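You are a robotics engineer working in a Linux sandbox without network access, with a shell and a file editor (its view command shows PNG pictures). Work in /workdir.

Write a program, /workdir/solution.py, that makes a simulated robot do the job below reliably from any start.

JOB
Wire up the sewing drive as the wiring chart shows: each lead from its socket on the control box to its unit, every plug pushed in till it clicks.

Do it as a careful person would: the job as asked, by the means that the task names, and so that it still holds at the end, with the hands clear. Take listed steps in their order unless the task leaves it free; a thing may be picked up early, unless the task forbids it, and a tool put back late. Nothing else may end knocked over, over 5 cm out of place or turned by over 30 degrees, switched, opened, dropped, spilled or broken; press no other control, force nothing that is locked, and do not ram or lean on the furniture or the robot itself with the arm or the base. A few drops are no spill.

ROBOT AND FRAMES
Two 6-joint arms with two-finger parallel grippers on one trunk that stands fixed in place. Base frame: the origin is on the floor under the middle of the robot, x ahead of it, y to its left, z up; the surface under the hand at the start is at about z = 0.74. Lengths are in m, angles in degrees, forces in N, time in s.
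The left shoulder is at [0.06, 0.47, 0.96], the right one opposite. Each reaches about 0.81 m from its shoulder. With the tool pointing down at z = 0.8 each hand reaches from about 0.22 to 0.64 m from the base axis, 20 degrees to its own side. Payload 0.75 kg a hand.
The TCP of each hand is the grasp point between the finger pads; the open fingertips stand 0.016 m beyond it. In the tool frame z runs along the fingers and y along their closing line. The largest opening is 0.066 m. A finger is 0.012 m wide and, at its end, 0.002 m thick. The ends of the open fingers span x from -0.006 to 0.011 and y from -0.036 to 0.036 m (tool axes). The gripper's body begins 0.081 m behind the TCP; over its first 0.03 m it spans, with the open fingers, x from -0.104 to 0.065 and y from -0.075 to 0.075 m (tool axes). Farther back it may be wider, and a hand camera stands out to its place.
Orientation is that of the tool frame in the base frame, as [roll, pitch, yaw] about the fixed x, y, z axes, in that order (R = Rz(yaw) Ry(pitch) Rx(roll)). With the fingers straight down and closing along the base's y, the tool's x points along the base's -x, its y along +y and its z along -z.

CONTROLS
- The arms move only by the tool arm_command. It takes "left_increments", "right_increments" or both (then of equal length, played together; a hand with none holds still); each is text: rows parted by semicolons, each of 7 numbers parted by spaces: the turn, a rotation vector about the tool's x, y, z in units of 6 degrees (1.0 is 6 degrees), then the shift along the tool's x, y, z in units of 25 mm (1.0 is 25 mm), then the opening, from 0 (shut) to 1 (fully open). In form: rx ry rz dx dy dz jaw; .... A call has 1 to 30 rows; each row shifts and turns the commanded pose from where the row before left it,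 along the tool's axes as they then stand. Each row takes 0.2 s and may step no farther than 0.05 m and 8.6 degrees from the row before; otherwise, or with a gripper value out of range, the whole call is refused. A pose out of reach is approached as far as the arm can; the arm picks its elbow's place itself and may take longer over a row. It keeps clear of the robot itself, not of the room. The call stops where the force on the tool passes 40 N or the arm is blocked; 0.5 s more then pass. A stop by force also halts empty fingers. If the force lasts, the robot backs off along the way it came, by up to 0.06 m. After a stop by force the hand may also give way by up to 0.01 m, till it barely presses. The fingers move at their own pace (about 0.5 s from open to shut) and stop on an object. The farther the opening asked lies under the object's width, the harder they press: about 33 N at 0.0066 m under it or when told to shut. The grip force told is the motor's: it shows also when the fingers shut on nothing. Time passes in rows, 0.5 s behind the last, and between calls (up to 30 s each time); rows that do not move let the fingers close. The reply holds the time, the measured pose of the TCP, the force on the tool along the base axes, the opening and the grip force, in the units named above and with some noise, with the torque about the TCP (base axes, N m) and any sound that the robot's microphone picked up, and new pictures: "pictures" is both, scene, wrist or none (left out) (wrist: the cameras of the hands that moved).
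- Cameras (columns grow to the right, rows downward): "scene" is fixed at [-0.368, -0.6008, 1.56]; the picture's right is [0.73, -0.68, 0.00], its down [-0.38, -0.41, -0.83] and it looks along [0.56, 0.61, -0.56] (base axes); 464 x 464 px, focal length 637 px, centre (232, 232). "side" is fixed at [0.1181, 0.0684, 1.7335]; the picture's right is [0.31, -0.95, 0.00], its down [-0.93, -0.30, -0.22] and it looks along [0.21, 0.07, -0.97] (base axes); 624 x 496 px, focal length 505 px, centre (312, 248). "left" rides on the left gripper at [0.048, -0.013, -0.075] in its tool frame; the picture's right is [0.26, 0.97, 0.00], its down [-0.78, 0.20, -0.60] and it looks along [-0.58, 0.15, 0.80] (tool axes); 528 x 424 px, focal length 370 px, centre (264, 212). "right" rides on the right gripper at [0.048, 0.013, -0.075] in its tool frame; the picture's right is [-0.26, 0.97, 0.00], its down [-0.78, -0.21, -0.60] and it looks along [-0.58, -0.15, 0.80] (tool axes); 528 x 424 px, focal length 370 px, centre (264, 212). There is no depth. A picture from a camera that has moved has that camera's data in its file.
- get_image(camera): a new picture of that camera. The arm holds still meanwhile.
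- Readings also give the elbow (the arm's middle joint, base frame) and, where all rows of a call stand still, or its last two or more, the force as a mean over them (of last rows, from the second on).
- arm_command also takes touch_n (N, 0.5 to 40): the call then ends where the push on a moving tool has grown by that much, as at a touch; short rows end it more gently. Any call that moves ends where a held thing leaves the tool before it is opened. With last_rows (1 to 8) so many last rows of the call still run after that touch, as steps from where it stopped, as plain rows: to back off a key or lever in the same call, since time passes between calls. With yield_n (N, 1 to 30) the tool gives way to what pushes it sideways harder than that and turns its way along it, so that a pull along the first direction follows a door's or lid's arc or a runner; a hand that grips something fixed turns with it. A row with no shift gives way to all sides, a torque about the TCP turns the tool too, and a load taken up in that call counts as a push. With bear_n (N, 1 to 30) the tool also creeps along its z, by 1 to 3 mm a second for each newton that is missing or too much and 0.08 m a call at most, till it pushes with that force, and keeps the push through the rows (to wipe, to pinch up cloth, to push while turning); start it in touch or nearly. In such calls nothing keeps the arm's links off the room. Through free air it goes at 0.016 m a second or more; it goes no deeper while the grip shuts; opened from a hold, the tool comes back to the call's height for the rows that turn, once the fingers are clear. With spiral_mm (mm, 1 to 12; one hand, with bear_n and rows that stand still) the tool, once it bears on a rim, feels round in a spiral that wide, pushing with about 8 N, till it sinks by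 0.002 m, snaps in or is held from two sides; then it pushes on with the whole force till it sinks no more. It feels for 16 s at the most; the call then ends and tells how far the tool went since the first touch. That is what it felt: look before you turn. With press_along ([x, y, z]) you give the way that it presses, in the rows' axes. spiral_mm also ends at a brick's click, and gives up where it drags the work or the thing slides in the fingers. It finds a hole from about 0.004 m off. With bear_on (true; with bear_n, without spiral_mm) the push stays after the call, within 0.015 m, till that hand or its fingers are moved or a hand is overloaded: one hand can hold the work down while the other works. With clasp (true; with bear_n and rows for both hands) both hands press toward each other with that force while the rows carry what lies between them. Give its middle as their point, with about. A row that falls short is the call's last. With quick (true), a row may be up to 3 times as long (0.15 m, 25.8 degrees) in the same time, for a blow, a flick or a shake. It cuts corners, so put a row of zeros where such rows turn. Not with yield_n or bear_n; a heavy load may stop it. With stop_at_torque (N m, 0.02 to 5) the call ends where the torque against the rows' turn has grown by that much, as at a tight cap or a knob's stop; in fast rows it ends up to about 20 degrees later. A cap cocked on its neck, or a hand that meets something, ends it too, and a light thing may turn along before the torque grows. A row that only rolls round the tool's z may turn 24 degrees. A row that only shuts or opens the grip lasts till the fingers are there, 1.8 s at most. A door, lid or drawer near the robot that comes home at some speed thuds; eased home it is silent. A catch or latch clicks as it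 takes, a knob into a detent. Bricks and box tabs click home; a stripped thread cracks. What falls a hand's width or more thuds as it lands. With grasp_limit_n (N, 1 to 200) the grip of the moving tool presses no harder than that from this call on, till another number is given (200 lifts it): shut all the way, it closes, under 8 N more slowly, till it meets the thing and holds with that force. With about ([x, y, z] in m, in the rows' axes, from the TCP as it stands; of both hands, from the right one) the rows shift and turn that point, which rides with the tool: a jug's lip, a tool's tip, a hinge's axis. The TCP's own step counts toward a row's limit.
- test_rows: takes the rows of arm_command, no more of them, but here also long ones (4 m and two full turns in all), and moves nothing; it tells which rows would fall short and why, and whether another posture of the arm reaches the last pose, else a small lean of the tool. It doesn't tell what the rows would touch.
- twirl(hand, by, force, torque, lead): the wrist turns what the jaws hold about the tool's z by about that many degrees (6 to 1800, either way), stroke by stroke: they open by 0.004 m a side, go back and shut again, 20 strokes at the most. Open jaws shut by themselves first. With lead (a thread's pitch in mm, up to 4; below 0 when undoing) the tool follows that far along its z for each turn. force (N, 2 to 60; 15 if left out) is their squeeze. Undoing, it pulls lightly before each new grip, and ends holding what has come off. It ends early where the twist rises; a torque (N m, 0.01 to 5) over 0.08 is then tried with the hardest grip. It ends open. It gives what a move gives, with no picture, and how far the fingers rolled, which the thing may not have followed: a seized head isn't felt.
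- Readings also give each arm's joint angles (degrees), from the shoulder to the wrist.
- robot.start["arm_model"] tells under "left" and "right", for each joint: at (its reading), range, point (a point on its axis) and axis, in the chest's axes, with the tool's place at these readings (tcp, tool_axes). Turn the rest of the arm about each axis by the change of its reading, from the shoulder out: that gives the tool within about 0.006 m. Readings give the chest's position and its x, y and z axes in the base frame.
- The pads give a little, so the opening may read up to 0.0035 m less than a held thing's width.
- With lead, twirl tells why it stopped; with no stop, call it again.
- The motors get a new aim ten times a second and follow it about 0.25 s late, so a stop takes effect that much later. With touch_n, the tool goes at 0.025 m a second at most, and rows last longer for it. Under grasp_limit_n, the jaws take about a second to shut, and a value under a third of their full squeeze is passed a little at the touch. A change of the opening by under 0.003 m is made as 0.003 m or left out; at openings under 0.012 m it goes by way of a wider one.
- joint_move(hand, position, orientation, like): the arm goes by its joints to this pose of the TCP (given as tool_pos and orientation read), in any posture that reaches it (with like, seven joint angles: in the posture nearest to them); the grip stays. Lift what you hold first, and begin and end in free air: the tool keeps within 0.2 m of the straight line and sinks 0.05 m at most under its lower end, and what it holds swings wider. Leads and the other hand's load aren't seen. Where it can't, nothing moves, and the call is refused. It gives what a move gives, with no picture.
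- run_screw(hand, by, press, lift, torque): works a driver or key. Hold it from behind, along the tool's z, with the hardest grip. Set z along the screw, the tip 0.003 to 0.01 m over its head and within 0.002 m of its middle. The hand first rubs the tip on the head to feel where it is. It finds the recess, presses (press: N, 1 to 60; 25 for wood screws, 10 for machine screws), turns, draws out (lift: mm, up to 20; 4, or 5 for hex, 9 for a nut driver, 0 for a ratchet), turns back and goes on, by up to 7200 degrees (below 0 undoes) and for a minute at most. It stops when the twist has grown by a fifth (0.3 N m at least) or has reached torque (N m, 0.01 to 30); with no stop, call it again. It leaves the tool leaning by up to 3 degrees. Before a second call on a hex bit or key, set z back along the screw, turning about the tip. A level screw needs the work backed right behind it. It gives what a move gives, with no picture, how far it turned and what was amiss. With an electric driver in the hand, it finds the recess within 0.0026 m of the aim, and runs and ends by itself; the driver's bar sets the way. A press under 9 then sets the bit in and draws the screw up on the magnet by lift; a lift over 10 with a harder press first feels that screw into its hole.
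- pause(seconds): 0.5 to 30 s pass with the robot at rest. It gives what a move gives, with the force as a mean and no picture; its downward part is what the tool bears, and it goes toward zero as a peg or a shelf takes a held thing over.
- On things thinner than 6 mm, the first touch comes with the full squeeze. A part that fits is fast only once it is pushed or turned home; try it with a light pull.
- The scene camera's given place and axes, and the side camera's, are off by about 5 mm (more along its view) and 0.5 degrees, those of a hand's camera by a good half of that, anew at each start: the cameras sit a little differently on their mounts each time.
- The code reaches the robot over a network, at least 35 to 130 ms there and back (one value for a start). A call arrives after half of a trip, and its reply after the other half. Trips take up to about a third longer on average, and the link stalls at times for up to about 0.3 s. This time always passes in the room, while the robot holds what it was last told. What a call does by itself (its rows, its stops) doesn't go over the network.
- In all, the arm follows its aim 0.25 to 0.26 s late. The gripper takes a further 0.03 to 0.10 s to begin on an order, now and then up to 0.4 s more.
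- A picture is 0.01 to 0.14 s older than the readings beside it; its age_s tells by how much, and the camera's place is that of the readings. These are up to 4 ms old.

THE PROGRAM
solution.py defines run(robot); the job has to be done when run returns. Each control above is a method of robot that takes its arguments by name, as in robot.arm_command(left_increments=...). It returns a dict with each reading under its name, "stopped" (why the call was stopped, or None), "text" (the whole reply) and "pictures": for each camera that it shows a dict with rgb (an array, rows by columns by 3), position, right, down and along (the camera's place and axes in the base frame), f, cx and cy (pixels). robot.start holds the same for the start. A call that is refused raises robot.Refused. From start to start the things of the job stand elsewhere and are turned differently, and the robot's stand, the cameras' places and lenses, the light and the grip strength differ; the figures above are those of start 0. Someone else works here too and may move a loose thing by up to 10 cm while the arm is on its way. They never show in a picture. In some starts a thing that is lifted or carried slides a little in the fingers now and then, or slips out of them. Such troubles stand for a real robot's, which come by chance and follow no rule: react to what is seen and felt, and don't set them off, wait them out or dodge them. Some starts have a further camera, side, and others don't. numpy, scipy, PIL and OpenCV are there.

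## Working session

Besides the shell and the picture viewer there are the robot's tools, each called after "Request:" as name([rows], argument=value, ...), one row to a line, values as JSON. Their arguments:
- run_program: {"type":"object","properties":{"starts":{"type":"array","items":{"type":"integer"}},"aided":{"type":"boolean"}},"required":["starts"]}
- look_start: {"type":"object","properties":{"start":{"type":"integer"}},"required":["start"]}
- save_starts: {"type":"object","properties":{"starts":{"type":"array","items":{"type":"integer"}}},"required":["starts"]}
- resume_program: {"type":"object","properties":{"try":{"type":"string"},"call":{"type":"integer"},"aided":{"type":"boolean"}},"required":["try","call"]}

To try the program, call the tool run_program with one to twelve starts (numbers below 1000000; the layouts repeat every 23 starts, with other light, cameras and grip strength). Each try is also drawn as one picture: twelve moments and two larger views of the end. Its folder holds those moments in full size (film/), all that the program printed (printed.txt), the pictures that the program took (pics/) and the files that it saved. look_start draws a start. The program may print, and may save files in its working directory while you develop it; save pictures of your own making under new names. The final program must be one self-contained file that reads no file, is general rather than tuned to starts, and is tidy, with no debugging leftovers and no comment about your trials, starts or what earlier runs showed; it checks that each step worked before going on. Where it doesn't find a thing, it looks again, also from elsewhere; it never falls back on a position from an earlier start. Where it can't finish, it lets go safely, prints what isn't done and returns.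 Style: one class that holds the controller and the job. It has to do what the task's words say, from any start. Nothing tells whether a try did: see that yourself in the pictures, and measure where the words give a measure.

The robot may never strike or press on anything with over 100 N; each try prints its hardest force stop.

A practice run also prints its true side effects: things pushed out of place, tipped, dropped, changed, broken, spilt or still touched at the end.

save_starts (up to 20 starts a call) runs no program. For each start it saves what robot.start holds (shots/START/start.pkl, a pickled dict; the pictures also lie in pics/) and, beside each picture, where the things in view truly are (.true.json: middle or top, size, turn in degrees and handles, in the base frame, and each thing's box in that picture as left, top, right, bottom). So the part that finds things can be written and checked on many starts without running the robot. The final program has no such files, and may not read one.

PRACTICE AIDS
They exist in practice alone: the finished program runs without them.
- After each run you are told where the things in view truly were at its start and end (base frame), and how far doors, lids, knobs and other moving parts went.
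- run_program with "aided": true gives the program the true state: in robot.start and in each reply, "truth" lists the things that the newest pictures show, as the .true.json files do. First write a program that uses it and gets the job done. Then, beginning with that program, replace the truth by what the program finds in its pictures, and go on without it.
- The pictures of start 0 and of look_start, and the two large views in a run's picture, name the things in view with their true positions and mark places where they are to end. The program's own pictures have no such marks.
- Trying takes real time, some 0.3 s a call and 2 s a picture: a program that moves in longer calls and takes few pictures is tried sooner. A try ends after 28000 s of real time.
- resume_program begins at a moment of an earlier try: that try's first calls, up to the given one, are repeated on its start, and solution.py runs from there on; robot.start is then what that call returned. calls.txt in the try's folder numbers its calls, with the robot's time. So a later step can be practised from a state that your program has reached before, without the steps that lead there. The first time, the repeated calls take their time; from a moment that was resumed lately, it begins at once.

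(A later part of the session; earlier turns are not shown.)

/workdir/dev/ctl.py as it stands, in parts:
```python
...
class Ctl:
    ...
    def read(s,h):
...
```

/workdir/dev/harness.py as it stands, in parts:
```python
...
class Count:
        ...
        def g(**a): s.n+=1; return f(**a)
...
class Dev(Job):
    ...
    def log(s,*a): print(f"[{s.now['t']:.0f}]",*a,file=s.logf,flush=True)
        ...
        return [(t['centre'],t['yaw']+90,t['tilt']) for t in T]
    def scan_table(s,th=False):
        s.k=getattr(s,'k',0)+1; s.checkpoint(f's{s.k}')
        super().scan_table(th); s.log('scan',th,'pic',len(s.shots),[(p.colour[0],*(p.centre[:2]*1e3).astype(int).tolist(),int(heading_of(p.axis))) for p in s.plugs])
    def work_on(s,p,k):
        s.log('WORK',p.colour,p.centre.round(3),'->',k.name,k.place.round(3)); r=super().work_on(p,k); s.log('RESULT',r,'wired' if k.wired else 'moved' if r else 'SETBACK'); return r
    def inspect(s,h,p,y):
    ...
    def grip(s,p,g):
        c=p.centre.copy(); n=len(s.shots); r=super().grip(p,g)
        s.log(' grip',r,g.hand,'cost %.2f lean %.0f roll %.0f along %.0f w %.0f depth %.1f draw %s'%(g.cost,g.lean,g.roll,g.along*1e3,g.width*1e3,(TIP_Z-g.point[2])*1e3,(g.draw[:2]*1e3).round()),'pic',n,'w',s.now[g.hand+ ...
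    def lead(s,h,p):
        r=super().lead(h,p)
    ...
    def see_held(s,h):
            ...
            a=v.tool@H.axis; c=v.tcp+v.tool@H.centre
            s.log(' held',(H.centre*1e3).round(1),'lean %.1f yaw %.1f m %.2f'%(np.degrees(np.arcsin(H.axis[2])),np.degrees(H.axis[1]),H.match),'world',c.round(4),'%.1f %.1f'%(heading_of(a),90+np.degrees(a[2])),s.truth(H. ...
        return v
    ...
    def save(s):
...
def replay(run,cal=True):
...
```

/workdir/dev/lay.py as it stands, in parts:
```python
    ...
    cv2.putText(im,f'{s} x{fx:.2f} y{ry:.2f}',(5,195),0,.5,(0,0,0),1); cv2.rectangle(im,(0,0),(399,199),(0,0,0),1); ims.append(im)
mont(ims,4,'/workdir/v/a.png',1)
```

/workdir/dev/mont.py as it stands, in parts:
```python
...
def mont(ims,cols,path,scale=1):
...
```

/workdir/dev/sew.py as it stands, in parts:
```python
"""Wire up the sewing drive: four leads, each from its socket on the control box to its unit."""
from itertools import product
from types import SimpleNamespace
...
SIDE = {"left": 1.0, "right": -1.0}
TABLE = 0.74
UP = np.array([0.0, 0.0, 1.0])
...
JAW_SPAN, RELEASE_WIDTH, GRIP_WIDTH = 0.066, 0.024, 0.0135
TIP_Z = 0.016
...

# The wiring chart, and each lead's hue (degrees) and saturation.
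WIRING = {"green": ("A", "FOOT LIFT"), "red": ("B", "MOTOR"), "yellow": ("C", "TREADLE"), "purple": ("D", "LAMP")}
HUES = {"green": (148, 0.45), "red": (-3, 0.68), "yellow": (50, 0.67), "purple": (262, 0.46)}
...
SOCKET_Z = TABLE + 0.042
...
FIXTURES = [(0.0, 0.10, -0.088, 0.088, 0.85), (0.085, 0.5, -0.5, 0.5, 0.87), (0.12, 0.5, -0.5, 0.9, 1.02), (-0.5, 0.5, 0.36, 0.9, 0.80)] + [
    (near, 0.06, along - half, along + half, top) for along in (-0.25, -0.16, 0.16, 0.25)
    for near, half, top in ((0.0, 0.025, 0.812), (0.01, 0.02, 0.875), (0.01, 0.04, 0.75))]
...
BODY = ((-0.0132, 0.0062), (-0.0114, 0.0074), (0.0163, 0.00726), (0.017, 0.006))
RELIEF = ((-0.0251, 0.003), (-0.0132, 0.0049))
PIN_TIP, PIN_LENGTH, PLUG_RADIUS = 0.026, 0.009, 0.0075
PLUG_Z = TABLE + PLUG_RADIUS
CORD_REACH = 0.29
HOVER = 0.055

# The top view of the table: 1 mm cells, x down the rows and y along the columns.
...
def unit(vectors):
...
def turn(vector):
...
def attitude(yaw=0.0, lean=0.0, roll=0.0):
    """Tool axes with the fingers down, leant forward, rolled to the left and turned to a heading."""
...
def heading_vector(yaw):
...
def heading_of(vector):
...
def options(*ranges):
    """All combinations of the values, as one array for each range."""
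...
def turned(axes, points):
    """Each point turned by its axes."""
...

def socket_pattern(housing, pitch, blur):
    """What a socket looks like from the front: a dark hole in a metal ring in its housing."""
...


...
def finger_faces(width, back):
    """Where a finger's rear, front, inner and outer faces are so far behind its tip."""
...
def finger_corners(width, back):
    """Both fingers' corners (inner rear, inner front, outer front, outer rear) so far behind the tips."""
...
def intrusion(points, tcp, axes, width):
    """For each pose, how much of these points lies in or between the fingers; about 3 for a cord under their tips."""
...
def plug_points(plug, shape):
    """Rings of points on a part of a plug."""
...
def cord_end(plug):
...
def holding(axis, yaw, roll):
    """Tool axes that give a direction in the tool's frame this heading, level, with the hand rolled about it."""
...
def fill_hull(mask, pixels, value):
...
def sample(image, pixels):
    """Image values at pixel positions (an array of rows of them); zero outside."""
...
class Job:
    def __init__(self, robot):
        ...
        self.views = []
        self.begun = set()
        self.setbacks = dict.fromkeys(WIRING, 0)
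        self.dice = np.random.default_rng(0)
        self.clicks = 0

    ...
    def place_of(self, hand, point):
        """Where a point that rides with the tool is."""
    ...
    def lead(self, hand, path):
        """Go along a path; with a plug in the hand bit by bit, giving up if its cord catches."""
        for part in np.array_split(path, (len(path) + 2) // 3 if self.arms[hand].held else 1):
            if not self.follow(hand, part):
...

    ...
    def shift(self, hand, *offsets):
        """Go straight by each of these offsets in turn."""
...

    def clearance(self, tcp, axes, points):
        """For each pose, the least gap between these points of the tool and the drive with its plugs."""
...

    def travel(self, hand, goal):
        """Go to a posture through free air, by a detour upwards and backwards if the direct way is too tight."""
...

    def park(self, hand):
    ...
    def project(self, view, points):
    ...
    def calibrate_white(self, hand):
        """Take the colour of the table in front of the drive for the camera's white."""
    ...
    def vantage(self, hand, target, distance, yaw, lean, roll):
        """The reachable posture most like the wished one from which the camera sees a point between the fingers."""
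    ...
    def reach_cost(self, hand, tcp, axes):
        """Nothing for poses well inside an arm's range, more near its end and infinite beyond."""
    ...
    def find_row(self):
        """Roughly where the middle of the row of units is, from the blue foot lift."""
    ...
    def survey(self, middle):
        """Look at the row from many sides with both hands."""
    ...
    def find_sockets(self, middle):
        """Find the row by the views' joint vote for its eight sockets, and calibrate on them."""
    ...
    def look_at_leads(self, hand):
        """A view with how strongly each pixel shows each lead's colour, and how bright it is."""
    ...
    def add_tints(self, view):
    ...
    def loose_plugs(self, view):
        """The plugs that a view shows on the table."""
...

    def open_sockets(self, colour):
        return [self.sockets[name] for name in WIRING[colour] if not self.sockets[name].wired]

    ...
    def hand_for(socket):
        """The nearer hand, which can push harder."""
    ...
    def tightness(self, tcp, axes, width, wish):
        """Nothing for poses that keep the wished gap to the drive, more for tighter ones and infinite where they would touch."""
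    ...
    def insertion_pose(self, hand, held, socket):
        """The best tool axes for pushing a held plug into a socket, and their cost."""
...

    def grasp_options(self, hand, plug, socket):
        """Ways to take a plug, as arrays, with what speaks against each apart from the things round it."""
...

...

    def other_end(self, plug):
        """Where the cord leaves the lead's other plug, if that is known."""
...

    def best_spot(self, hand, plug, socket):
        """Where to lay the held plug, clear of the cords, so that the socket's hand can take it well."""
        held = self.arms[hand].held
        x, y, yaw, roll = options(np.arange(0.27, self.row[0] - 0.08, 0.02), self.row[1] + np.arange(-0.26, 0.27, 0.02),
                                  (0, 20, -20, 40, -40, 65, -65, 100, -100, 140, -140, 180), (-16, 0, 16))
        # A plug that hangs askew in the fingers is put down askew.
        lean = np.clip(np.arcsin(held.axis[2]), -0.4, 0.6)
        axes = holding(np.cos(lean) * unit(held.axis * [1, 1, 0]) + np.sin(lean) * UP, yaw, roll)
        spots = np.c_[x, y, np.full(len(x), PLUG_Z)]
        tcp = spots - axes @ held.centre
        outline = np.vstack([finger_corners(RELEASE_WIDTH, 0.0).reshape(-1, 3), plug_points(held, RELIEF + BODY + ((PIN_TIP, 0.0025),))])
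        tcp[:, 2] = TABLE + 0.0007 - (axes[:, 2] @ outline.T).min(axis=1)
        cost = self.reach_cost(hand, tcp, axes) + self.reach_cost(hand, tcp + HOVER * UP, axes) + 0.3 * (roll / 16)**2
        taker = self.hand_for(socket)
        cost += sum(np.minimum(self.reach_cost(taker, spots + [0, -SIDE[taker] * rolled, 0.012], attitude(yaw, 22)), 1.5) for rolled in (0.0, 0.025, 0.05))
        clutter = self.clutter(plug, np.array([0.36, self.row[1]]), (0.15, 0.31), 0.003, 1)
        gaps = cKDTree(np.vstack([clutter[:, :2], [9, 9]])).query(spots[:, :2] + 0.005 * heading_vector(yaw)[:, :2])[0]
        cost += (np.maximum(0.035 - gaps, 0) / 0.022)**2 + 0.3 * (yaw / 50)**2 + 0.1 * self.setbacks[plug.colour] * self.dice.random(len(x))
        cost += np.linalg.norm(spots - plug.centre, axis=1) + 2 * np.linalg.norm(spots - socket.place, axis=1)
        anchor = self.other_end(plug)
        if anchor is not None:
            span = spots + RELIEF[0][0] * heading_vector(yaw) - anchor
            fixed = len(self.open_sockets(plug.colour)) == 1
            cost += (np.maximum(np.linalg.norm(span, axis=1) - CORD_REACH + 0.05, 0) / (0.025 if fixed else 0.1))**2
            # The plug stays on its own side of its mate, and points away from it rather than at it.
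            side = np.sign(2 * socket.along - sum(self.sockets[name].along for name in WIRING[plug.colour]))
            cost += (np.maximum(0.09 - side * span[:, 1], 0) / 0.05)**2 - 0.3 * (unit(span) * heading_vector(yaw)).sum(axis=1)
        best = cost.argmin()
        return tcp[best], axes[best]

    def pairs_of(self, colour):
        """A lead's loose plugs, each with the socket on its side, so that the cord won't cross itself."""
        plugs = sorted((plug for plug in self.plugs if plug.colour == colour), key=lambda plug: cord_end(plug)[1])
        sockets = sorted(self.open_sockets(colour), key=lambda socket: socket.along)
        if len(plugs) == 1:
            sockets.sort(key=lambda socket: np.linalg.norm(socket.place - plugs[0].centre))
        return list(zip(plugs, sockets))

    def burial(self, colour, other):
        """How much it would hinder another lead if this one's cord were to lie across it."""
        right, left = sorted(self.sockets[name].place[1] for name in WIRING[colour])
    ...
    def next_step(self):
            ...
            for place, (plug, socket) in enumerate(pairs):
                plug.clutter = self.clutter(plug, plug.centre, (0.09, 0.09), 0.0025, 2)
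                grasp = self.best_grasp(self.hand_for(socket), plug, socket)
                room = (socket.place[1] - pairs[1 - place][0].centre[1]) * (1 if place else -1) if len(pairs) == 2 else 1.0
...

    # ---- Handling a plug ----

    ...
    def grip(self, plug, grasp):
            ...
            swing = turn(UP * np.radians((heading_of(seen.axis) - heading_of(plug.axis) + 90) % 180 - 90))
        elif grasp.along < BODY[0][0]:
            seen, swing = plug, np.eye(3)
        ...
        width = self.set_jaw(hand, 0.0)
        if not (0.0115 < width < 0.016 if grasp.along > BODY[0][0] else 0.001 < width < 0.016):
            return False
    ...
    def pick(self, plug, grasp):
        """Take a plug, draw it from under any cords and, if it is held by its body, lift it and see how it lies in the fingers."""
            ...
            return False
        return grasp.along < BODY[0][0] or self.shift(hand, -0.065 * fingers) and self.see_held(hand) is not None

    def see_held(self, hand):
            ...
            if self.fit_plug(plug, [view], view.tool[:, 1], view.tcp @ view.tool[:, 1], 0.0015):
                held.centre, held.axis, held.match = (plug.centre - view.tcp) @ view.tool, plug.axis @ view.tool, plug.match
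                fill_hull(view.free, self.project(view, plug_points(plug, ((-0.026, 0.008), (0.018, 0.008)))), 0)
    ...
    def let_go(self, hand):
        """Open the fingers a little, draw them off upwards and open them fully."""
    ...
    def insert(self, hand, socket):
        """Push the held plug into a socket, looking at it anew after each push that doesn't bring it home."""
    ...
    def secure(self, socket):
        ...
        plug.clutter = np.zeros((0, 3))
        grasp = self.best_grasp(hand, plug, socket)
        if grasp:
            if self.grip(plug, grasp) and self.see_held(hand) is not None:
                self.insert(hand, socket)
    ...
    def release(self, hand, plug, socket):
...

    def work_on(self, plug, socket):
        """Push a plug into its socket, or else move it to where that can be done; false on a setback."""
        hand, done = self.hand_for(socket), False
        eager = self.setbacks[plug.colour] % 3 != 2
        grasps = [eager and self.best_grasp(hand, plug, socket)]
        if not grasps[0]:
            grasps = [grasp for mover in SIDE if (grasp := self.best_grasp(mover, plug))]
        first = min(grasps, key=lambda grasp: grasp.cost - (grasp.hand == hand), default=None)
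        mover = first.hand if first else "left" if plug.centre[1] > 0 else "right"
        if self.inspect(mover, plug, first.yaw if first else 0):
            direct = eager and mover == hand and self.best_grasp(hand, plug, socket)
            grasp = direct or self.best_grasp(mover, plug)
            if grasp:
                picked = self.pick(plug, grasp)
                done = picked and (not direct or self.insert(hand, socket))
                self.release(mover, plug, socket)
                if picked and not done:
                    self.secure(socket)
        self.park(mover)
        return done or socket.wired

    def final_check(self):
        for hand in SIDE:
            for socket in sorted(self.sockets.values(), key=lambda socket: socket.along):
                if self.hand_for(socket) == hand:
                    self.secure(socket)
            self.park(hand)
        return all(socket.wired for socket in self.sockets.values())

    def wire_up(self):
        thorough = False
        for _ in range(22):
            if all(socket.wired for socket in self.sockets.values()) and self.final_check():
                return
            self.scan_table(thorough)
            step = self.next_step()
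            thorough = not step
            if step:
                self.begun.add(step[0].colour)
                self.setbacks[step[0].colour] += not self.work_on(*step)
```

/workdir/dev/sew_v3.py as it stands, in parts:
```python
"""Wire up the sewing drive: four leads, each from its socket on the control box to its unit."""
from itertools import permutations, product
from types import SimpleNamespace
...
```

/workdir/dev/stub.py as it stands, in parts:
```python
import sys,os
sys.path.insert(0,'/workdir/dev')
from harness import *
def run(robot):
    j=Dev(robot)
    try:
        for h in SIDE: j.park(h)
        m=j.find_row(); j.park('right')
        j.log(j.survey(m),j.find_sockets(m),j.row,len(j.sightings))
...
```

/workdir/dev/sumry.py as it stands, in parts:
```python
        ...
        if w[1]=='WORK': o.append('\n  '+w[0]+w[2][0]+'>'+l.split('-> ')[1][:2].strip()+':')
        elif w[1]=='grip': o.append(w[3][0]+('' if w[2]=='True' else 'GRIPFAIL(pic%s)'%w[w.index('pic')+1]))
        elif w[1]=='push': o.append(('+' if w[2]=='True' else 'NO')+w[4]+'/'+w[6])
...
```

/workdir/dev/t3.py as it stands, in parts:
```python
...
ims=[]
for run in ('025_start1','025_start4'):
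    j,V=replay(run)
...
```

```bash
cd /workdir/dev; cp sew.py sew_v4.py
python3 - <<'E'
s=open('sew.py').read()
def rep(a,b,n=1):
    global s
    assert s.count(a)>=1,a
    s=s.replace(a,b) if n==0 else s.replace(a,b,n)
def between(a,b,new):
    global s
    i=s.index(a); k=s.index(b,i) if b else len(s)
    s=s[:i]+new+s[k:]
rep("from itertools import product","from itertools import permutations, product")
rep("CORD_REACH = 0.29\nHOVER = 0.055\n","""CORD_Z, CORD_REACH = TABLE + 0.0025, 0.29
# A wired lead's cord makes an arch: how far in front of the faces it begins, and how deep it is.
ARCH_FOOT, ARCH_DEPTH = 0.042, 0.115
HOVER = 0.055
""")
rep("# The wiring chart,","""# The robot's own deck, as a box in the base frame.
DECK = ([-0.3, -0.7, 0.0], [0.175, 0.7, 0.85])

# The wiring chart,""")
rep("""        self.begun = set()
        self.setbacks = dict.fromkeys(WIRING, 0)
""","""        self.lead_in_work = None
        self.setbacks = dict.fromkeys(WIRING, 0)
        self.clearings = dict.fromkeys(WIRING, 0)
""")
between("    def clearance(","    def travel(",'''    def in_row(self, points):
        """Points in the row's frame: into the faces, to the left and up."""
        return (points - [*self.row[:2], 0]) @ turn(UP * np.radians(self.row[2]))

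    def clearance(self, tcp, axes, points):
        """For each pose, the least gap between these points of the tool and the deck or the drive with its plugs."""
        places = tcp[:, None] + points @ axes.transpose(0, 2, 1)
        local = self.in_row(places)
        gaps = [box_gap(places, *DECK)]
        gaps += [box_gap(local, [near, right, 0], [far, left, top]) for near, far, right, left, top in FIXTURES]
        gaps += [box_gap(local, [-0.037, socket.along, SOCKET_Z], [0, socket.along, SOCKET_Z]) - PLUG_RADIUS
                 for socket in self.sockets.values() if socket.wired]
        return np.min(gaps, axis=(0, 2))

''')
rep("def socket_pattern(",'''def box_gap(points, low, high):
    return np.linalg.norm(points - np.clip(points, low, high), axis=-1)


def socket_pattern(''')
rep("(len(path) + 2) // 3 if","(len(path) + 1) // 2 if")
between("    def scan_table(","    def open_sockets(",'''    def scan_table(self):
        """Look over the table with both hands for the loose plugs, and from more places if any is missing."""
        # Where each view is aimed (x from the faces, y towards the hand's own side), and its yaw and lean.
        rounds = (((-0.05, 0.27, 0, -8), (-0.05, 0.07, 0, -8)),
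                  ((-0.20, 0.02, -25, -25), (-0.18, 0.22, 0, -25)),
                  ((-0.06, 0.16, 25, -20), (-0.08, 0.36, -15, -20)))
        self.views, seen = [], []
        for stations in rounds:
            for hand, side in SIDE.items():
                for x, y, yaw, lean in stations:
                    target = np.array([x + self.row[0], side * y + 0.6 * self.row[1], TABLE])
                    joints = self.vantage(hand, target, 0.40, side * yaw, lean, 0)
                    if joints is not None and self.travel(hand, joints):
                        self.views.append(self.look_at_leads(hand))
                        seen += self.loose_plugs(self.views[-1])
                self.park(hand)
            self.plugs = []
            for plug in sorted(seen, key=lambda plug: -plug.score - plug.match):
                gaps = [np.linalg.norm(other.centre - plug.centre) for other in self.plugs if other.colour == plug.colour]
                if len(gaps) < len(self.open_sockets(plug.colour)) and min(gaps, default=1.0) > 0.014:
                    self.plugs.append(plug)
            if len(self.plugs) == sum(not socket.wired for socket in self.sockets.values()):
                break

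    def clutter(self, plug, middle, extent, cell, votes):
        """Points round a place that at least so many views, and none against them, show as cords or other plugs."""
        x, y = (np.arange(-half, half, cell) for half in extent)
        points = np.stack(np.meshgrid(TABLE + np.arange(0.002, 0.06, 0.004), middle[0] + x, middle[1] + y, indexing="ij"), axis=-1)
        points = points[..., [1, 2, 0]].reshape(-1, len(y), 3)
        own_shape = plug_points(plug, ((-0.05, 0.009), (-0.025, 0.005), (0.02, 0.0095), (-0.015, 0.0095)))
        solid, count = self.in_row(points)[..., 0] < 0, np.zeros(points.shape[:2], int)
        for view in self.views:
            foreign = np.max([share for colour, share in view.shares.items() if colour != plug.colour], axis=0) > 0.4
            tinted = cv2.dilate((foreign | (view.shares[plug.colour] > 0.4)).astype(np.uint8), np.ones((3, 3), np.uint8))
            telling = view.free.copy()
            fill_hull(telling, self.project(view, own_shape), 0)
            pixels = self.project(view, points)
            seen = sample(telling | (view.free & foreign), pixels) > 0
            solid &= ~seen | (sample(tinted, pixels) > 0)
            count += seen
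        return points[solid & (count >= votes)]

    def map_round(self, plug):
        """Note what lies round a plug, and how its cord runs as far as it lies on the table."""
        plug.clutter = self.clutter(plug, plug.centre - 0.03 * plug.axis, (0.11, 0.11), 0.0025, 2)
        plug.cord, yaw, unseen = [cord_end(plug)], heading_of(-plug.axis), 0
        bends = np.arange(-24, 25, 4)
        while len(plug.cord) < 18 and unseen < 3:
            ahead = plug.cord[-1] + np.array([0.008, 0.014, 0.02])[:, None, None] * heading_vector(yaw + bends)
            ahead[..., 2] = max(plug.cord[-1][2] - 0.001, CORD_Z)
            own, free = (np.array([sample(image(view), self.project(view, ahead)) for view in self.views])
                         for image in (lambda view: view.shares[plug.colour], lambda view: view.free))
            score = (own * free).sum(axis=(0, 1)) / (free.sum(axis=(0, 1)) + 1.0) - 0.1 * (bends / 24)**2
            unseen = unseen + 1 if score.max() < 0.5 else 0
            yaw += bends[score.argmax()]
            plug.cord.append(ahead[0, score.argmax()])
        plug.cord = np.array(plug.cord[:len(plug.cord) - unseen])

''')
between("    def grasp_options(","    def other_end(",'''    def arch_gap(self, colour, points):
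        """How far points lie outside the arch that a lead makes once it is wired; below zero inside it."""
        one, other = (self.sockets[name].along for name in WIRING[colour])
        depth, along, _ = np.moveaxis(self.in_row(points), -1, 0)
        radius = np.hypot((2 * along - one - other) / (one - other), np.minimum(depth + ARCH_FOOT, 0) / ARCH_DEPTH)
        return ARCH_DEPTH * (radius - 1)

    def caught(self, colour, centre, axis, margin=0.012):
        """How deep a plug that lies so is under or inside a lead's arch."""
        return np.maximum(margin - np.minimum(*(self.arch_gap(colour, centre - back * axis) for back in (0.0, 0.04))), 0)

    def wired_leads(self):
        return [colour for colour in WIRING if not self.open_sockets(colour)]

    def hindrance(self, plug, shift, socket=None):
        """What speaks against lifting a plug once it is shifted so: cords over it, and arches that it can't leave."""
        ahead = unit(plug.axis * [1, 1, 0])
        along, across, above = ((plug.clutter - plug.centre - shift) @ np.array([ahead, np.cross(UP, ahead), UP]).T).T
        cover = ((along > -0.04) & (along < 0.028) & (np.abs(across) < 0.014) & (above > 0.003)).sum() / 40
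        depth = sum(self.caught(colour, plug.centre + shift, plug.axis, 0.0) for colour in self.wired_leads()
                    if not socket or self.arch_gap(colour, socket.place) > 0)
        tip = plug.centre + shift + PIN_TIP * plug.axis
        astray = shift.any() and (self.in_row(tip)[0] > -0.004 or not self.on_bench(plug.centre + shift))
        return min(cover, 2.5) + min(depth / 0.003, 4) + depth / 0.02 + 99 * astray

    def on_bench(self, points):
        """Whether a plug may be left at these places."""
        depth, along, _ = np.moveaxis(self.in_row(points), -1, 0)
        return (depth > -0.27) & (np.abs(along) < 0.305) & (points[..., 0] > 0.24)

    def grip_poses(self, hand, plug, goal, heading, socket):
        """The few best poses that get a point of a lead between the fingertips, as arrays, with their costs."""
        if socket:
            leans = (18, 21, 24, 27, 30)
            flip, lean, roll, width = options([0], leans, range(-16, 17, 4), (0.021, 0.028))
            holds = (SimpleNamespace(centre=np.array([0.004, 0, 0.011]), axis=attitude(0, angle)[0]) for angle in leans)
            cost = np.interp(lean, leans, [min(self.insertion_pose(hand, held, socket)[1], 99) for held in holds])
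            cost += 0.2 * ((lean - 22) / 8)**2
            lean = lean + np.degrees(np.arcsin(plug.axis[2]))
        else:
            flip, lean, roll, width = options((0, 180), range(-20, 41, 10), range(-24, 25, 8), (0.021, 0.028))
            cost = flip / 200 + 0.2 * ((lean - 10) / 20)**2
        axes = attitude(heading + flip, lean, roll)
        # What is gripped goes as deep between the fingertips as the table lets it.
        rear, front, _, outer = finger_faces(width, 0.0)
        drop = np.abs(axes[:, 2, 0]) * (rear - front) / 2 + np.abs(axes[:, 2, 1]) * outer
        depth = np.minimum((goal[2] - TABLE - drop) / -axes[:, 2, 2] - 0.0005, 0.007)
        point = [(rear + front) / 2, 0.0, TIP_Z] - depth[:, None] * UP
        tcp = goal - turned(axes, point)
        cost += sum(self.reach_cost(hand, tcp - back * axes[..., 2], axes) for back in (0.0, HOVER))
        cost += (np.maximum(0.005 - depth, 0) / (0.002 if socket else 0.004))**2 + np.where(depth < 0.001, np.inf, 0)
        cost += 0.2 * (roll / 16)**2 + 0.15 * (width < 0.025) + 0.2 * self.setbacks[plug.colour] * self.dice.random(len(cost))
        cost += intrusion(plug.clutter[np.linalg.norm(plug.clutter - goal, axis=1) < 0.07], tcp, axes, width)
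        for count, poses in ((40, ((0, 0.028),)), (6, ((0, GRIP_WIDTH), (0, 0.028), (0.025, 0.032), (HOVER, 0.032)))):
            best = np.argsort(cost)[:count]
            tcp, axes, point, width, cost = (values[best] for values in (tcp, axes, point, width, cost))
            cost += np.max([self.tightness(tcp - back * axes[..., 2], axes, opening, 0.008) for back, opening in poses], axis=0) / 2
        return tcp, axes, point, width, cost

    def grasp_at(self, hand, plug, goal, heading, draws, socket=None):
        """The best way to grip a lead at a point and make one of the draws along the table, each given with its cost."""
        tcp, axes, point, width, base = self.grip_poses(hand, plug, goal, heading, socket)
        costs = []
        for draw, outcome in draws:
            cost = base + outcome + 6 * np.linalg.norm(draw)
            if draw.any() and cost.min() < 25:
                shares = np.linspace(0, 1, int(np.linalg.norm(draw) / 0.012) + 2)[1:]
                cost += sum(0.3 * intrusion(plug.clutter, tcp + share * draw, axes, np.full(len(tcp), GRIP_WIDTH)) for share in shares)
                cost += np.maximum(*(self.tightness(tcp + share * draw, axes, GRIP_WIDTH, 0.005) for share in (0.5, 1.0)))
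                cost += np.maximum(self.reach_cost(hand, tcp + draw, axes) - 0.5, 0)
                # Fingers inside an arch must not pull it taut.
                cost += sum(99 * (self.arch_gap(colour, goal) < 0.004 and self.arch_gap(colour, goal + draw) > max(-0.02, self.arch_gap(colour, goal)))
                            for colour in self.wired_leads())
            costs.append(cost)
        draw, best = np.unravel_index(np.argmin(costs), np.shape(costs))
        return SimpleNamespace(hand=hand, tcp=tcp[best], axes=axes[best], point=point[best], width=width[best], draw=draws[draw][0],
                               cost=np.min(costs), by_body=np.linalg.norm(goal - plug.centre) < -BODY[0][0], socket=socket)

    def body_grasp(self, hand, plug, socket=None):
        """The best way to take a plug by its body and draw it from under cords, for a socket or else just to move it."""
        ahead, away = unit(plug.axis * [1, 1, 0]), -heading_vector(self.row[2])
        draws = [length * ahead for length in (0.0, -0.02, -0.04, 0.02, 0.04)] + [0.03 * away, 0.06 * away, 0.04 * (away - ahead)]
        draws = [(draw, self.hindrance(plug, draw, socket)) for draw in draws]
        return cheapest(self.grasp_at(hand, plug, plug.centre + along * plug.axis, heading_of(plug.axis),
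                                      [(draw, cost + 0.3 * (along / (0.006 if socket else 0.012))**2) for draw, cost in draws], socket)
                        for along in ((-0.006, -0.003, 0.0, 0.003) if socket else (-0.008, -0.002, 0.004, 0.011)))

    def cord_grasp(self, hand, plug):
        """The best way to take a plug's relief or cord and pull the plug out backwards."""
        places = np.vstack([plug.centre - 0.013 * plug.axis, plug.centre - 0.019 * plug.axis, plug.cord])
        grasps = []
        for before, goal in zip(places[::2], places[1::2]):
            heading, draws = heading_of(before - goal), []
            for length, bend in options((0.05, 0.08, 0.11), (0, 40, -40, 75, -75)).T:
                draw = -length * heading_vector(heading + bend)
                line = (goal + draw - plug.centre) * [1, 1, 0]
                pull = np.linalg.norm(line) - np.linalg.norm(goal - plug.centre)
                draws.append((draw, 1.5 + self.hindrance(plug, pull * unit(line)) + (np.maximum(0.05 - pull, 0) / 0.015)**2))
            grasps.append(self.grasp_at(hand, plug, goal, heading, draws))
        return cheapest(grasps)

    def best_grasp(self, hands, plug, socket):
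        """The best way for one of these hands to take a plug: for its socket if that can be done well, else to move it."""
        if plug.colour == self.lead_in_work and self.hand_for(socket) in hands and self.setbacks[plug.colour] % 3 != 2:
            grasp = self.body_grasp(self.hand_for(socket), plug, socket)
            if grasp.cost < 3.0:
                return grasp
        grasps = [self.body_grasp(hand, plug) for hand in hands]
        if cheapest(grasps).cost > 2.0:
            grasps += [self.cord_grasp(hand, plug) for hand in hands]
        grasp = min(grasps, key=lambda grasp: grasp.cost - 0.7 * (grasp.hand == self.hand_for(socket)))
        return grasp if grasp.cost < 25 else None

''')
rep("def socket_pattern(",'''def cheapest(choices):
    return min(choices, key=lambda choice: choice.cost)


def socket_pattern(''')
between("    def best_spot(","    def pairs_of(",'''    def best_spot(self, hand, plug, socket):
        """Where to lay the held plug: clear of cords and arches and, once its turn has come, handy for its socket."""
        held = self.arms[hand].held
        x, y, yaw, roll = options(self.row[0] - np.arange(0.09, 0.27, 0.015), self.row[1] + np.arange(-0.28, 0.29, 0.02),
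                                  (0, 20, -20, 40, -40, 65, -65, 100, -100, 140, -140, 180), (-16, 0, 16))
        # A plug that hangs askew in the fingers is put down askew.
        lean = np.clip(np.arcsin(held.axis[2]), -0.4, 0.6)
        axes = holding(np.cos(lean) * unit(held.axis * [1, 1, 0]) + np.sin(lean) * UP, yaw, roll)
        spots, ahead = np.c_[x, y, np.full(len(x), PLUG_Z)], heading_vector(yaw)
        tcp = spots - axes @ held.centre
        outline = np.vstack([finger_corners(RELEASE_WIDTH, 0.0).reshape(-1, 3), plug_points(held, RELIEF + BODY + ((PIN_TIP, 0.0025),))])
        tcp[:, 2] = TABLE + 0.0007 - (axes[:, 2] @ outline.T).min(axis=1)
        cost = self.reach_cost(hand, tcp, axes) + self.reach_cost(hand, tcp + HOVER * UP, axes) + 0.3 * (roll / 16)**2
        cost += np.where(self.on_bench(spots), 0, np.inf) + (np.maximum(0.285 - x, 0) / 0.02)**2
        cost += 0.3 * (yaw / 50)**2 + 0.1 * self.setbacks[plug.colour] * self.dice.random(len(x))
        clutter = self.clutter(plug, np.array([self.row[0] - 0.17, self.row[1]]), (0.13, 0.31), 0.003, 1)
        gaps = cKDTree(np.vstack([clutter[:, :2], [9, 9]])).query((spots + 0.005 * ahead)[:, :2])[0]
        cost += (np.maximum(0.035 - gaps, 0) / 0.022)**2
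        for colour in set(WIRING) - {plug.colour}:
            depth = self.caught(colour, spots, ahead, 0.035)
            cost += (depth / 0.01)**2 if colour in (self.lead_in_work, *self.wired_leads()) else np.minimum(depth / 0.03, 0.7)
        if plug.colour == self.lead_in_work:
            taker = self.hand_for(socket)
            cost += sum(np.minimum(self.reach_cost(taker, spots + [0, -SIDE[taker] * rolled, 0.012], attitude(yaw, 22)), 1.5)
                        for rolled in (0.0, 0.025, 0.05))
            cost += np.linalg.norm(spots - plug.centre, axis=1) + 2 * np.linalg.norm(spots - socket.place, axis=1)
        else:
            cost += 8 * np.linalg.norm(spots - plug.centre, axis=1) - ahead @ plug.axis
        anchor = self.other_end(plug)
        if anchor is not None:
            span = spots + RELIEF[0][0] * ahead - anchor
            fixed = len(self.open_sockets(plug.colour)) == 1
            cost += (np.maximum(np.linalg.norm(span, axis=1) - CORD_REACH + 0.05, 0) / (0.025 if fixed else 0.1))**2
            # The plug stays on its own side of its mate, and points away from it rather than at it.
            side = np.sign(2 * socket.along - sum(self.sockets[name].along for name in WIRING[plug.colour]))
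            cost += (np.maximum(0.09 - side * span[:, 1], 0) / 0.05)**2 - 0.3 * (unit(span) * ahead).sum(axis=1)
        best = np.argsort(cost)[:300]
        best = best[np.argmin(cost[best] + self.tightness(tcp[best], axes[best], RELEASE_WIDTH, 0.008))]
        return tcp[best], axes[best]

''')
between("    def burial(","    # ---- Handling a plug",'''    def in_the_way(self, colour):
        """The other leads' loose plugs, each with its socket, that this lead's arch would catch."""
        return [(plug, socket) for other in WIRING if other != colour for plug, socket in self.pairs_of(other)
                if self.caught(colour, plug.centre, plug.axis) > 0]

    def choose_lead(self):
        """The lead to wire next, so that as few plugs as may be have to be cleared away; a begun one comes first."""
        left = [colour for colour in WIRING if self.pairs_of(colour)]
        blockers = {colour: self.in_the_way(colour) for colour in left}

        def trouble(order):
            cleared = {socket.name for place, colour in enumerate(order) for plug, socket in blockers[colour] if plug.colour in order[place:]}
            first, to_wire = order[0], len(self.open_sockets(order[0]))
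            return (len(cleared) + 0.1 * len(blockers[first]) + 2 * self.setbacks[first] + 5 * (to_wire - len(self.pairs_of(first)))
                    - 3 * (first == self.lead_in_work) - 5 * (to_wire == 1))

        return min(permutations(left), key=trouble)[0]

    def next_step(self):
        """The plug to take next and its socket: one that is in the lead's way, else its own that needn't pass its mate."""
        self.lead_in_work = colour = self.choose_lead()
        blockers, pairs = self.in_the_way(colour), self.pairs_of(colour)
        if blockers and self.clearings[colour] < 6:
            self.clearings[colour] += 1
            return min(blockers, key=lambda pair: self.setbacks[pair[0].colour] - self.caught(colour, pair[0].centre, pair[0].axis))
        if len(pairs) == 1:
            return pairs[0]
        costs = []
        for (plug, socket), (mate, _), side in zip(pairs, pairs[::-1], (-1, 1)):
            self.map_round(plug)
            room = side * (socket.place[1] - mate.centre[1])
            costs.append(min(self.body_grasp(self.hand_for(socket), plug, socket).cost, 3.0) + (max(0.17 - room, 0) / 0.04)**2)
        return pairs[np.argmin(costs)]

''')
rep("            plug.clutter = self.clutter(plug, plug.centre, (0.09, 0.09), 0.0025, 2)\n            if found","            self.map_round(plug)\n            if found")
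rep("elif grasp.along < BODY[0][0]:","elif not grasp.by_body:")
rep("0.016 if grasp.along > BODY[0][0] else","0.016 if grasp.by_body else")
rep("return grasp.along < BODY[0][0] or self.shift","return not grasp.by_body or self.shift")
rep("held.centre, held.axis, held.match = (plug.centre - view.tcp) @ view.tool, plug.axis @ view.tool, plug.match","held.centre, held.axis = (plug.centre - view.tcp) @ view.tool, plug.axis @ view.tool")
rep("""        grasp = self.best_grasp(hand, plug, socket)
        if grasp:
            if self.grip""","""        grasp = self.grasp_at(hand, plug, plug.centre - 0.002 * plug.axis, heading_of(plug.axis), [(np.zeros(3), 0.0)], socket)
        if grasp.cost < 8:
            if self.grip""")
between("    def work_on(",None,'''    def work_on(self, plug, socket):
        """Push a plug into its socket, or else move it to a better place; false on a setback."""
        self.map_round(plug)
        grasp, done = self.best_grasp(SIDE, plug, socket), False
        hand = grasp.hand if grasp else "left" if plug.centre[1] > 0 else "right"
        yaw = heading_of(-grasp.axes[:, 0]) if grasp else 0.0
        if self.inspect(hand, plug, yaw) and (grasp := self.best_grasp([hand], plug, socket)):
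            picked = self.pick(plug, grasp)
            done = picked and (not grasp.socket or self.insert(hand, socket))
            self.release(hand, plug, socket)
            if picked and not done:
                self.secure(socket)
        self.park(hand)
        return done or socket.wired

    # ---- The job ----

    def find_drive(self):
        """Find the row of sockets and calibrate both arms on it."""
        for hand in SIDE:
            self.park(hand)
        for _ in range(3):
            self.survey_views, self.matches, self.sightings = [], [], []
            middle = self.find_row()
            self.park("right")
            if middle is not None and self.survey(middle) and self.find_sockets(middle):
                for hand in SIDE:
                    self.calibrate_white(hand)
                return True
        return False

    def all_wired(self):
        return all(socket.wired for socket in self.sockets.values())

    def final_check(self):
        for hand in SIDE:
            for socket in sorted(self.sockets.values(), key=lambda socket: socket.along):
                if self.hand_for(socket) == hand:
                    self.secure(socket)
            self.park(hand)
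        return self.all_wired()

    def wire_up(self):
        for _ in range(40):
            if self.all_wired() and self.final_check():
                return
            self.scan_table()
            if self.plugs:
                plug, socket = self.next_step()
                self.setbacks[plug.colour] += not self.work_on(plug, socket)
            elif self.final_check():
                return

    def run(self):
        try:
            if self.find_drive():
                self.wire_up()
            else:
                print("The sewing drive's sockets were not found.")
        except self.robot.Refused as refusal:
            print("The robot refused a move:", refusal)
            for hand, arm in self.arms.items():
                if arm.held:
                    self.let_go(hand)
                self.park(hand)
        for colour in WIRING:
            for socket in self.open_sockets(colour):
                print(f"Not done: the {colour} lead is not plugged into {socket.name}.")


def run(robot):
    Job(robot).run()
''')
open('sew.py','w').write(s)

s=open('harness.py').read()
rep("def scan_table(s,th=False):","def scan_table(s):")
rep("super().scan_table(th); s.log('scan',th,","super().scan_table(); s.log('scan',len(s.views)>4,")
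rep("s.log('WORK',p.colour,p.centre.round(3),'->',k.name,k.place.round(3))","s.log('WORK',p.colour,p.centre.round(3),'->',k.name if p.colour==s.lead_in_work else '__',k.place.round(3))")
between("        s.log(' grip'","    def lead(","""        A=g.axes; al=(g.tcp+A@g.point-c)
        s.log(' grip',r,g.hand,'direct' if g.socket else 'body' if g.by_body else 'CORD','cost %.2f yaw %.0f lean %.0f roll %.0f along %.0f w %.0f depth %.1f draw %s'%(g.cost,heading_of(-A[:,0]),np.degrees(np.arcsin(-A[2,0])),np.degrees(np.arcsin(A[2,1])),al@p.axis*1e3,g.width*1e3,(TIP_Z-g.point[2])*1e3,(g.draw[:2]*1e3).round()),'pic',n,'w',s.now[g.hand+'_width'],'moved',((p.centre-c)*1e3).round(1),'z %.1f tilt %.1f'%(p.centre[2]*1e3-740,np.degrees(p.axis[2])),'miss',((s.place_of(g.hand,g.point)-p.centre-al)*1e3).round(1)); return r
    def find_drive(s):
        r=super().find_drive(); s.log('drive',r,s.row,len(s.sightings),'pics',len(s.shots))
        for h in SIDE: a=s.arms[h]; s.log(h,np.degrees(a.error[:9]).round(2),a.error[9:]*1e3,np.degrees(a.play).round(2))
        return r
""")
rep("yaw %.1f m %.2f'%(np.degrees(np.arcsin(H.axis[2])),np.degrees(H.axis[1]),H.match)","yaw %.1f'%(np.degrees(np.arcsin(H.axis[2])),np.degrees(H.axis[1]))")
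open('harness.py','w').write(s)
s=open('sumry.py').read()
rep("o.append(w[3][0]+(","o.append(w[3][0]+('CORD' if w[4]=='CORD' else '')+(")
open('sumry.py','w').write(s)
open('stub.py','w').write('''import sys,os
sys.path.insert(0,'/workdir/dev')
from harness import *
def run(robot):
    j=Dev(robot)
    try: j.run(); j.log('END')
    finally: j.save()
''')
E
cp stub.py ../solution.py
cat > t.py <<'E'
from harness import *; from mont import *
ims=[]
for run,a,col,k,wired in (('025_start1',62,'green',1,['B','MOTOR','D','LAMP']),('025_start1',101,'yellow',0,['B','MOTOR','D','LAMP','A','FOOT LIFT']),('025_start1',109,'yellow',0,['B','MOTOR','D','LAMP','A','FOOT LIFT']),('025_start1',125,'yellow',0,['B','MOTOR','D','LAMP','A','FOOT LIFT','TREADLE'])):
    j,V=replay(run)
    for w in wired: j.sockets[w].wired=True
    j.views=V[a:a+6]
    for v in j.views: j.add_tints(v)
    v=j.views[4]; j.plugs=[p for p in j.loose_plugs(v) if p.colour==col]; p=min(j.plugs,key=lambda p:np.linalg.norm(j.project(v,p.centre)-[264,212])); t=time.time()
    j.map_round(p); print(len(p.clutter),len(p.cord),p.centre,'%.2f'%(time.time()-t))
    im=v.rgb.copy()
    for q in j.project(v,p.cord): cv2.circle(im,tuple(q.astype(int)),2,(0,0,0),-1)
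    j.lead_in_work=col; sock=j.sockets['A' if col=='green' else 'C']
    for n,f in (('direct',lambda:j.body_grasp(j.hand_for(sock),p,sock)),('bl',lambda:j.body_grasp('left',p)),('br',lambda:j.body_grasp('right',p)),('cl',lambda:j.cord_grasp('left',p)),('cr',lambda:j.cord_grasp('right',p))):
        t=time.time(); g=f(); G=g.tcp+g.axes@g.point; print(n,'%.2f'%g.cost,((G-p.centre)*1e3).round(),g.axes[:,2].round(2),g.draw.round(3),'%.2f s'%(time.time()-t))
        if n[0]=='c' and g.cost<25: cv2.arrowedLine(im,*[tuple(q.astype(int)) for q in j.project(v,np.array([G,G+g.draw]))],(0,0,255),2)
    ims.append(im)
mont(ims,4,'/workdir/v/a.png',.72); print(resource.getrusage(0).ru_maxrss>>10)
E
python3 t.py
```

```text
2064 18 [ 0.4115 -0.2044  0.7473] 0.04
direct inf [-5. -3.  0.] [ 0.39 -0.1  -0.91] [ 0.  0. -0.] 0.25 s
bl inf [-7. -4.  0.] [-0.14 -0.49 -0.86] [ 0.  0. -0.] 0.12 s
br 8.35 [10.  5. -0.] [ 0.36  0.03 -0.93] [ 0.018  0.009 -0.   ] 0.27 s
cl inf [-17.  -8.   0.] [-0.14 -0.49 -0.86] [-0.045 -0.022 -0.   ] 0.26 s
cr 3.41 [-89. -40.  -5.] [ 0.  0. -1.] [-0.058 -0.093 -0.   ] 1.05 s
2688 18 [0.4101 0.1971 0.7478] 0.04
direct inf [-5. -3. -0.] [ 0.4  -0.09 -0.91] [0. 0. 0.] 0.28 s
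bl 5.99 [-2. -1. -0.] [ 0.24  0.27 -0.93] [0. 0. 0.] 0.30 s
br inf [-7. -4. -0.] [-0.13 -0.5  -0.86] [0. 0. 0.] 0.11 s
cl 5.85 [-86. -45.  -5.] [ 0.  0. -1.] [-0.074  0.082 -0.   ] 1.54 s
cr inf [-17.  -9.  -0.] [-0.13 -0.5  -0.86] [-0.044 -0.023 -0.   ] 0.32 s
1768 14 [0.3683 0.0748 0.7477] 0.05
direct 13.16 [ 3. -1.  0.] [ 0.33  0.07 -0.94] [ 0. -0.  0.] 0.48 s
bl 7.33 [11. -2.  0.] [ 0.14 -0.17 -0.98] [ 0. -0.  0.] 0.31 s
br 12.41 [11. -2.  0.] [ 0.36  0.06 -0.93] [ 0. -0.  0.] 0.32 s
cl 3.15 [-32.   6.  -1.] [ 0.63 -0.12 -0.77] [-0.035 -0.072 -0.   ] 1.20 s
cr 3.86 [-32.   6.  -1.] [ 0.51  0.02 -0.86] [-0.035 -0.072 -0.   ] 0.66 s
2010 18 [0.3674 0.0388 0.7473] 0.05
direct 23.38 [-2.  2. -0.] [ 0.41 -0.01 -0.91] [ 0. -0.  0.] 0.50 s
bl 19.36 [-6.  5. -0.] [ 0.4   0.18 -0.9 ] [-0.06  0.   -0.  ] 0.29 s
br 18.53 [ 8. -7.  0.] [-0.21  0.51 -0.83] [ 0. -0.  0.] 0.31 s
cl 3.65 [-98. 122.  -5.] [ 0. -0. -1.] [-0.    0.11 -0.  ] 1.51 s
cr 9.23 [-37.  32.  -3.] [ 0.22 -0.01 -0.98] [-0.05   0.002 -0.   ] 0.68 s
670
```

View /workdir/v/a.png

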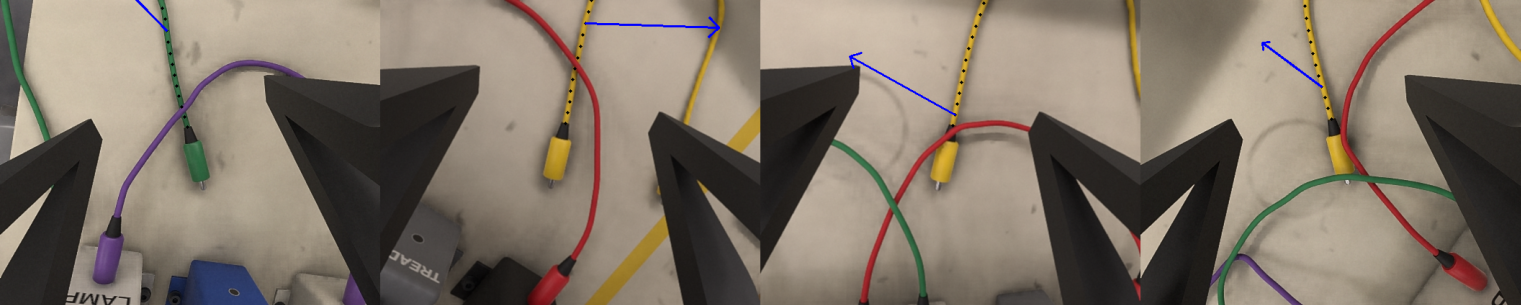

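```bash
cd /workdir/dev; cat > ed.py <<'E'
class Ed:
    def __init__(s,f): s.f=f; s.s=open(f).read()
    def rep(s,a,b):
        assert s.s.count(a)==1,(s.s.count(a),a); s.s=s.s.replace(a,b)
    def between(s,a,b,new):
        assert s.s.count(a)==1,(s.s.count(a),a)
        i=s.s.index(a); k=s.s.index(b,i) if b else len(s.s); s.s=s.s[:i]+new+s.s[k:]
    def save(s): open(s.f,'w').write(s.s)
E
python3 - <<'E'
from ed import Ed
e=Ed('sew.py')
e.rep("""        plug.clutter = self.clutter(plug, plug.centre - 0.03 * plug.axis, (0.11, 0.11), 0.0025, 2)
        plug.cord, yaw, unseen = [cord_end(plug)], heading_of(-plug.axis), 0
        bends = np.arange(-24, 25, 4)
        while len(plug.cord) < 18 and unseen < 3:
            ahead = plug.cord[-1] +""","""        cord, yaw, unseen = [cord_end(plug)], heading_of(-plug.axis), 0
        bends = np.arange(-24, 25, 4)
        while len(cord) < 24 and unseen < 3:
            ahead = cord[-1] +""")
e.rep("max(plug.cord[-1][2] - 0.001","max(cord[-1][2] - 0.001")
e.rep("""            plug.cord.append(ahead[0, score.argmax()])
        plug.cord = np.array(plug.cord[:len(plug.cord) - unseen])
""","""            cord.append(ahead[0, score.argmax()])
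        plug.cord = np.array(cord[:len(cord) - unseen])
        points = self.clutter(plug, plug.centre - 0.03 * plug.axis, (0.11, 0.11), 0.0025, 2)
        plug.clutter = points[cKDTree(plug.cord[:, :2]).query(points[:, :2])[0] > np.where(points[:, 2] < TABLE + 0.012, 0.008, 0)]
""")
e.rep("plug.centre - 0.019 * plug.axis, plug.cord])","plug.centre - 0.019 * plug.axis, plug.cord[:16]])")
e.rep("""                draws.append((draw, 1.5 + self.hindrance(plug, pull * unit(line)) + (np.maximum(0.05 - pull, 0) / 0.015)**2))
""","""                cost = 1.5 + (bend / 60)**2 + (max(0.05 - pull, 0) / 0.015)**2 + 99 * (abs(self.in_row(goal + draw)[1]) > 0.31)
                draws.append((draw, cost + self.hindrance(plug, pull * unit(line))))
""")
e.save()
E
python3 t.py | grep '^c'
```

```text
cl inf [-17.  -8.   0.] [-0.14 -0.49 -0.86] [-0.045 -0.022 -0.   ] 0.29 s
cr 3.21 [-73. -34.  -5.] [ 0.  0. -1.] [-0.037 -0.071 -0.   ] 1.05 s
cl 5.01 [-115.  -58.   -5.] [-0.16 -0.06 -0.98] [-0.056 -0.094 -0.   ] 1.51 s
cr inf [-17.  -9.  -0.] [-0.13 -0.5  -0.86] [-0.044 -0.023 -0.   ] 0.31 s
cl 3.30 [-48.   9.  -3.] [ 0.17 -0.03 -0.98] [-0.05   0.062 -0.   ] 1.20 s
cr 4.83 [-48.   9.  -3.] [ 0.03  0.14 -0.99] [-0.07  -0.039 -0.   ] 0.65 s
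cl 4.22 [-91.  91.  -5.] [ 0. -0. -1.] [ 0.015  0.109 -0.   ] 1.41 s
cr 9.01 [-37.  32.  -3.] [ 0.22 -0.01 -0.98] [-0.05   0.002 -0.   ] 0.66 s
```

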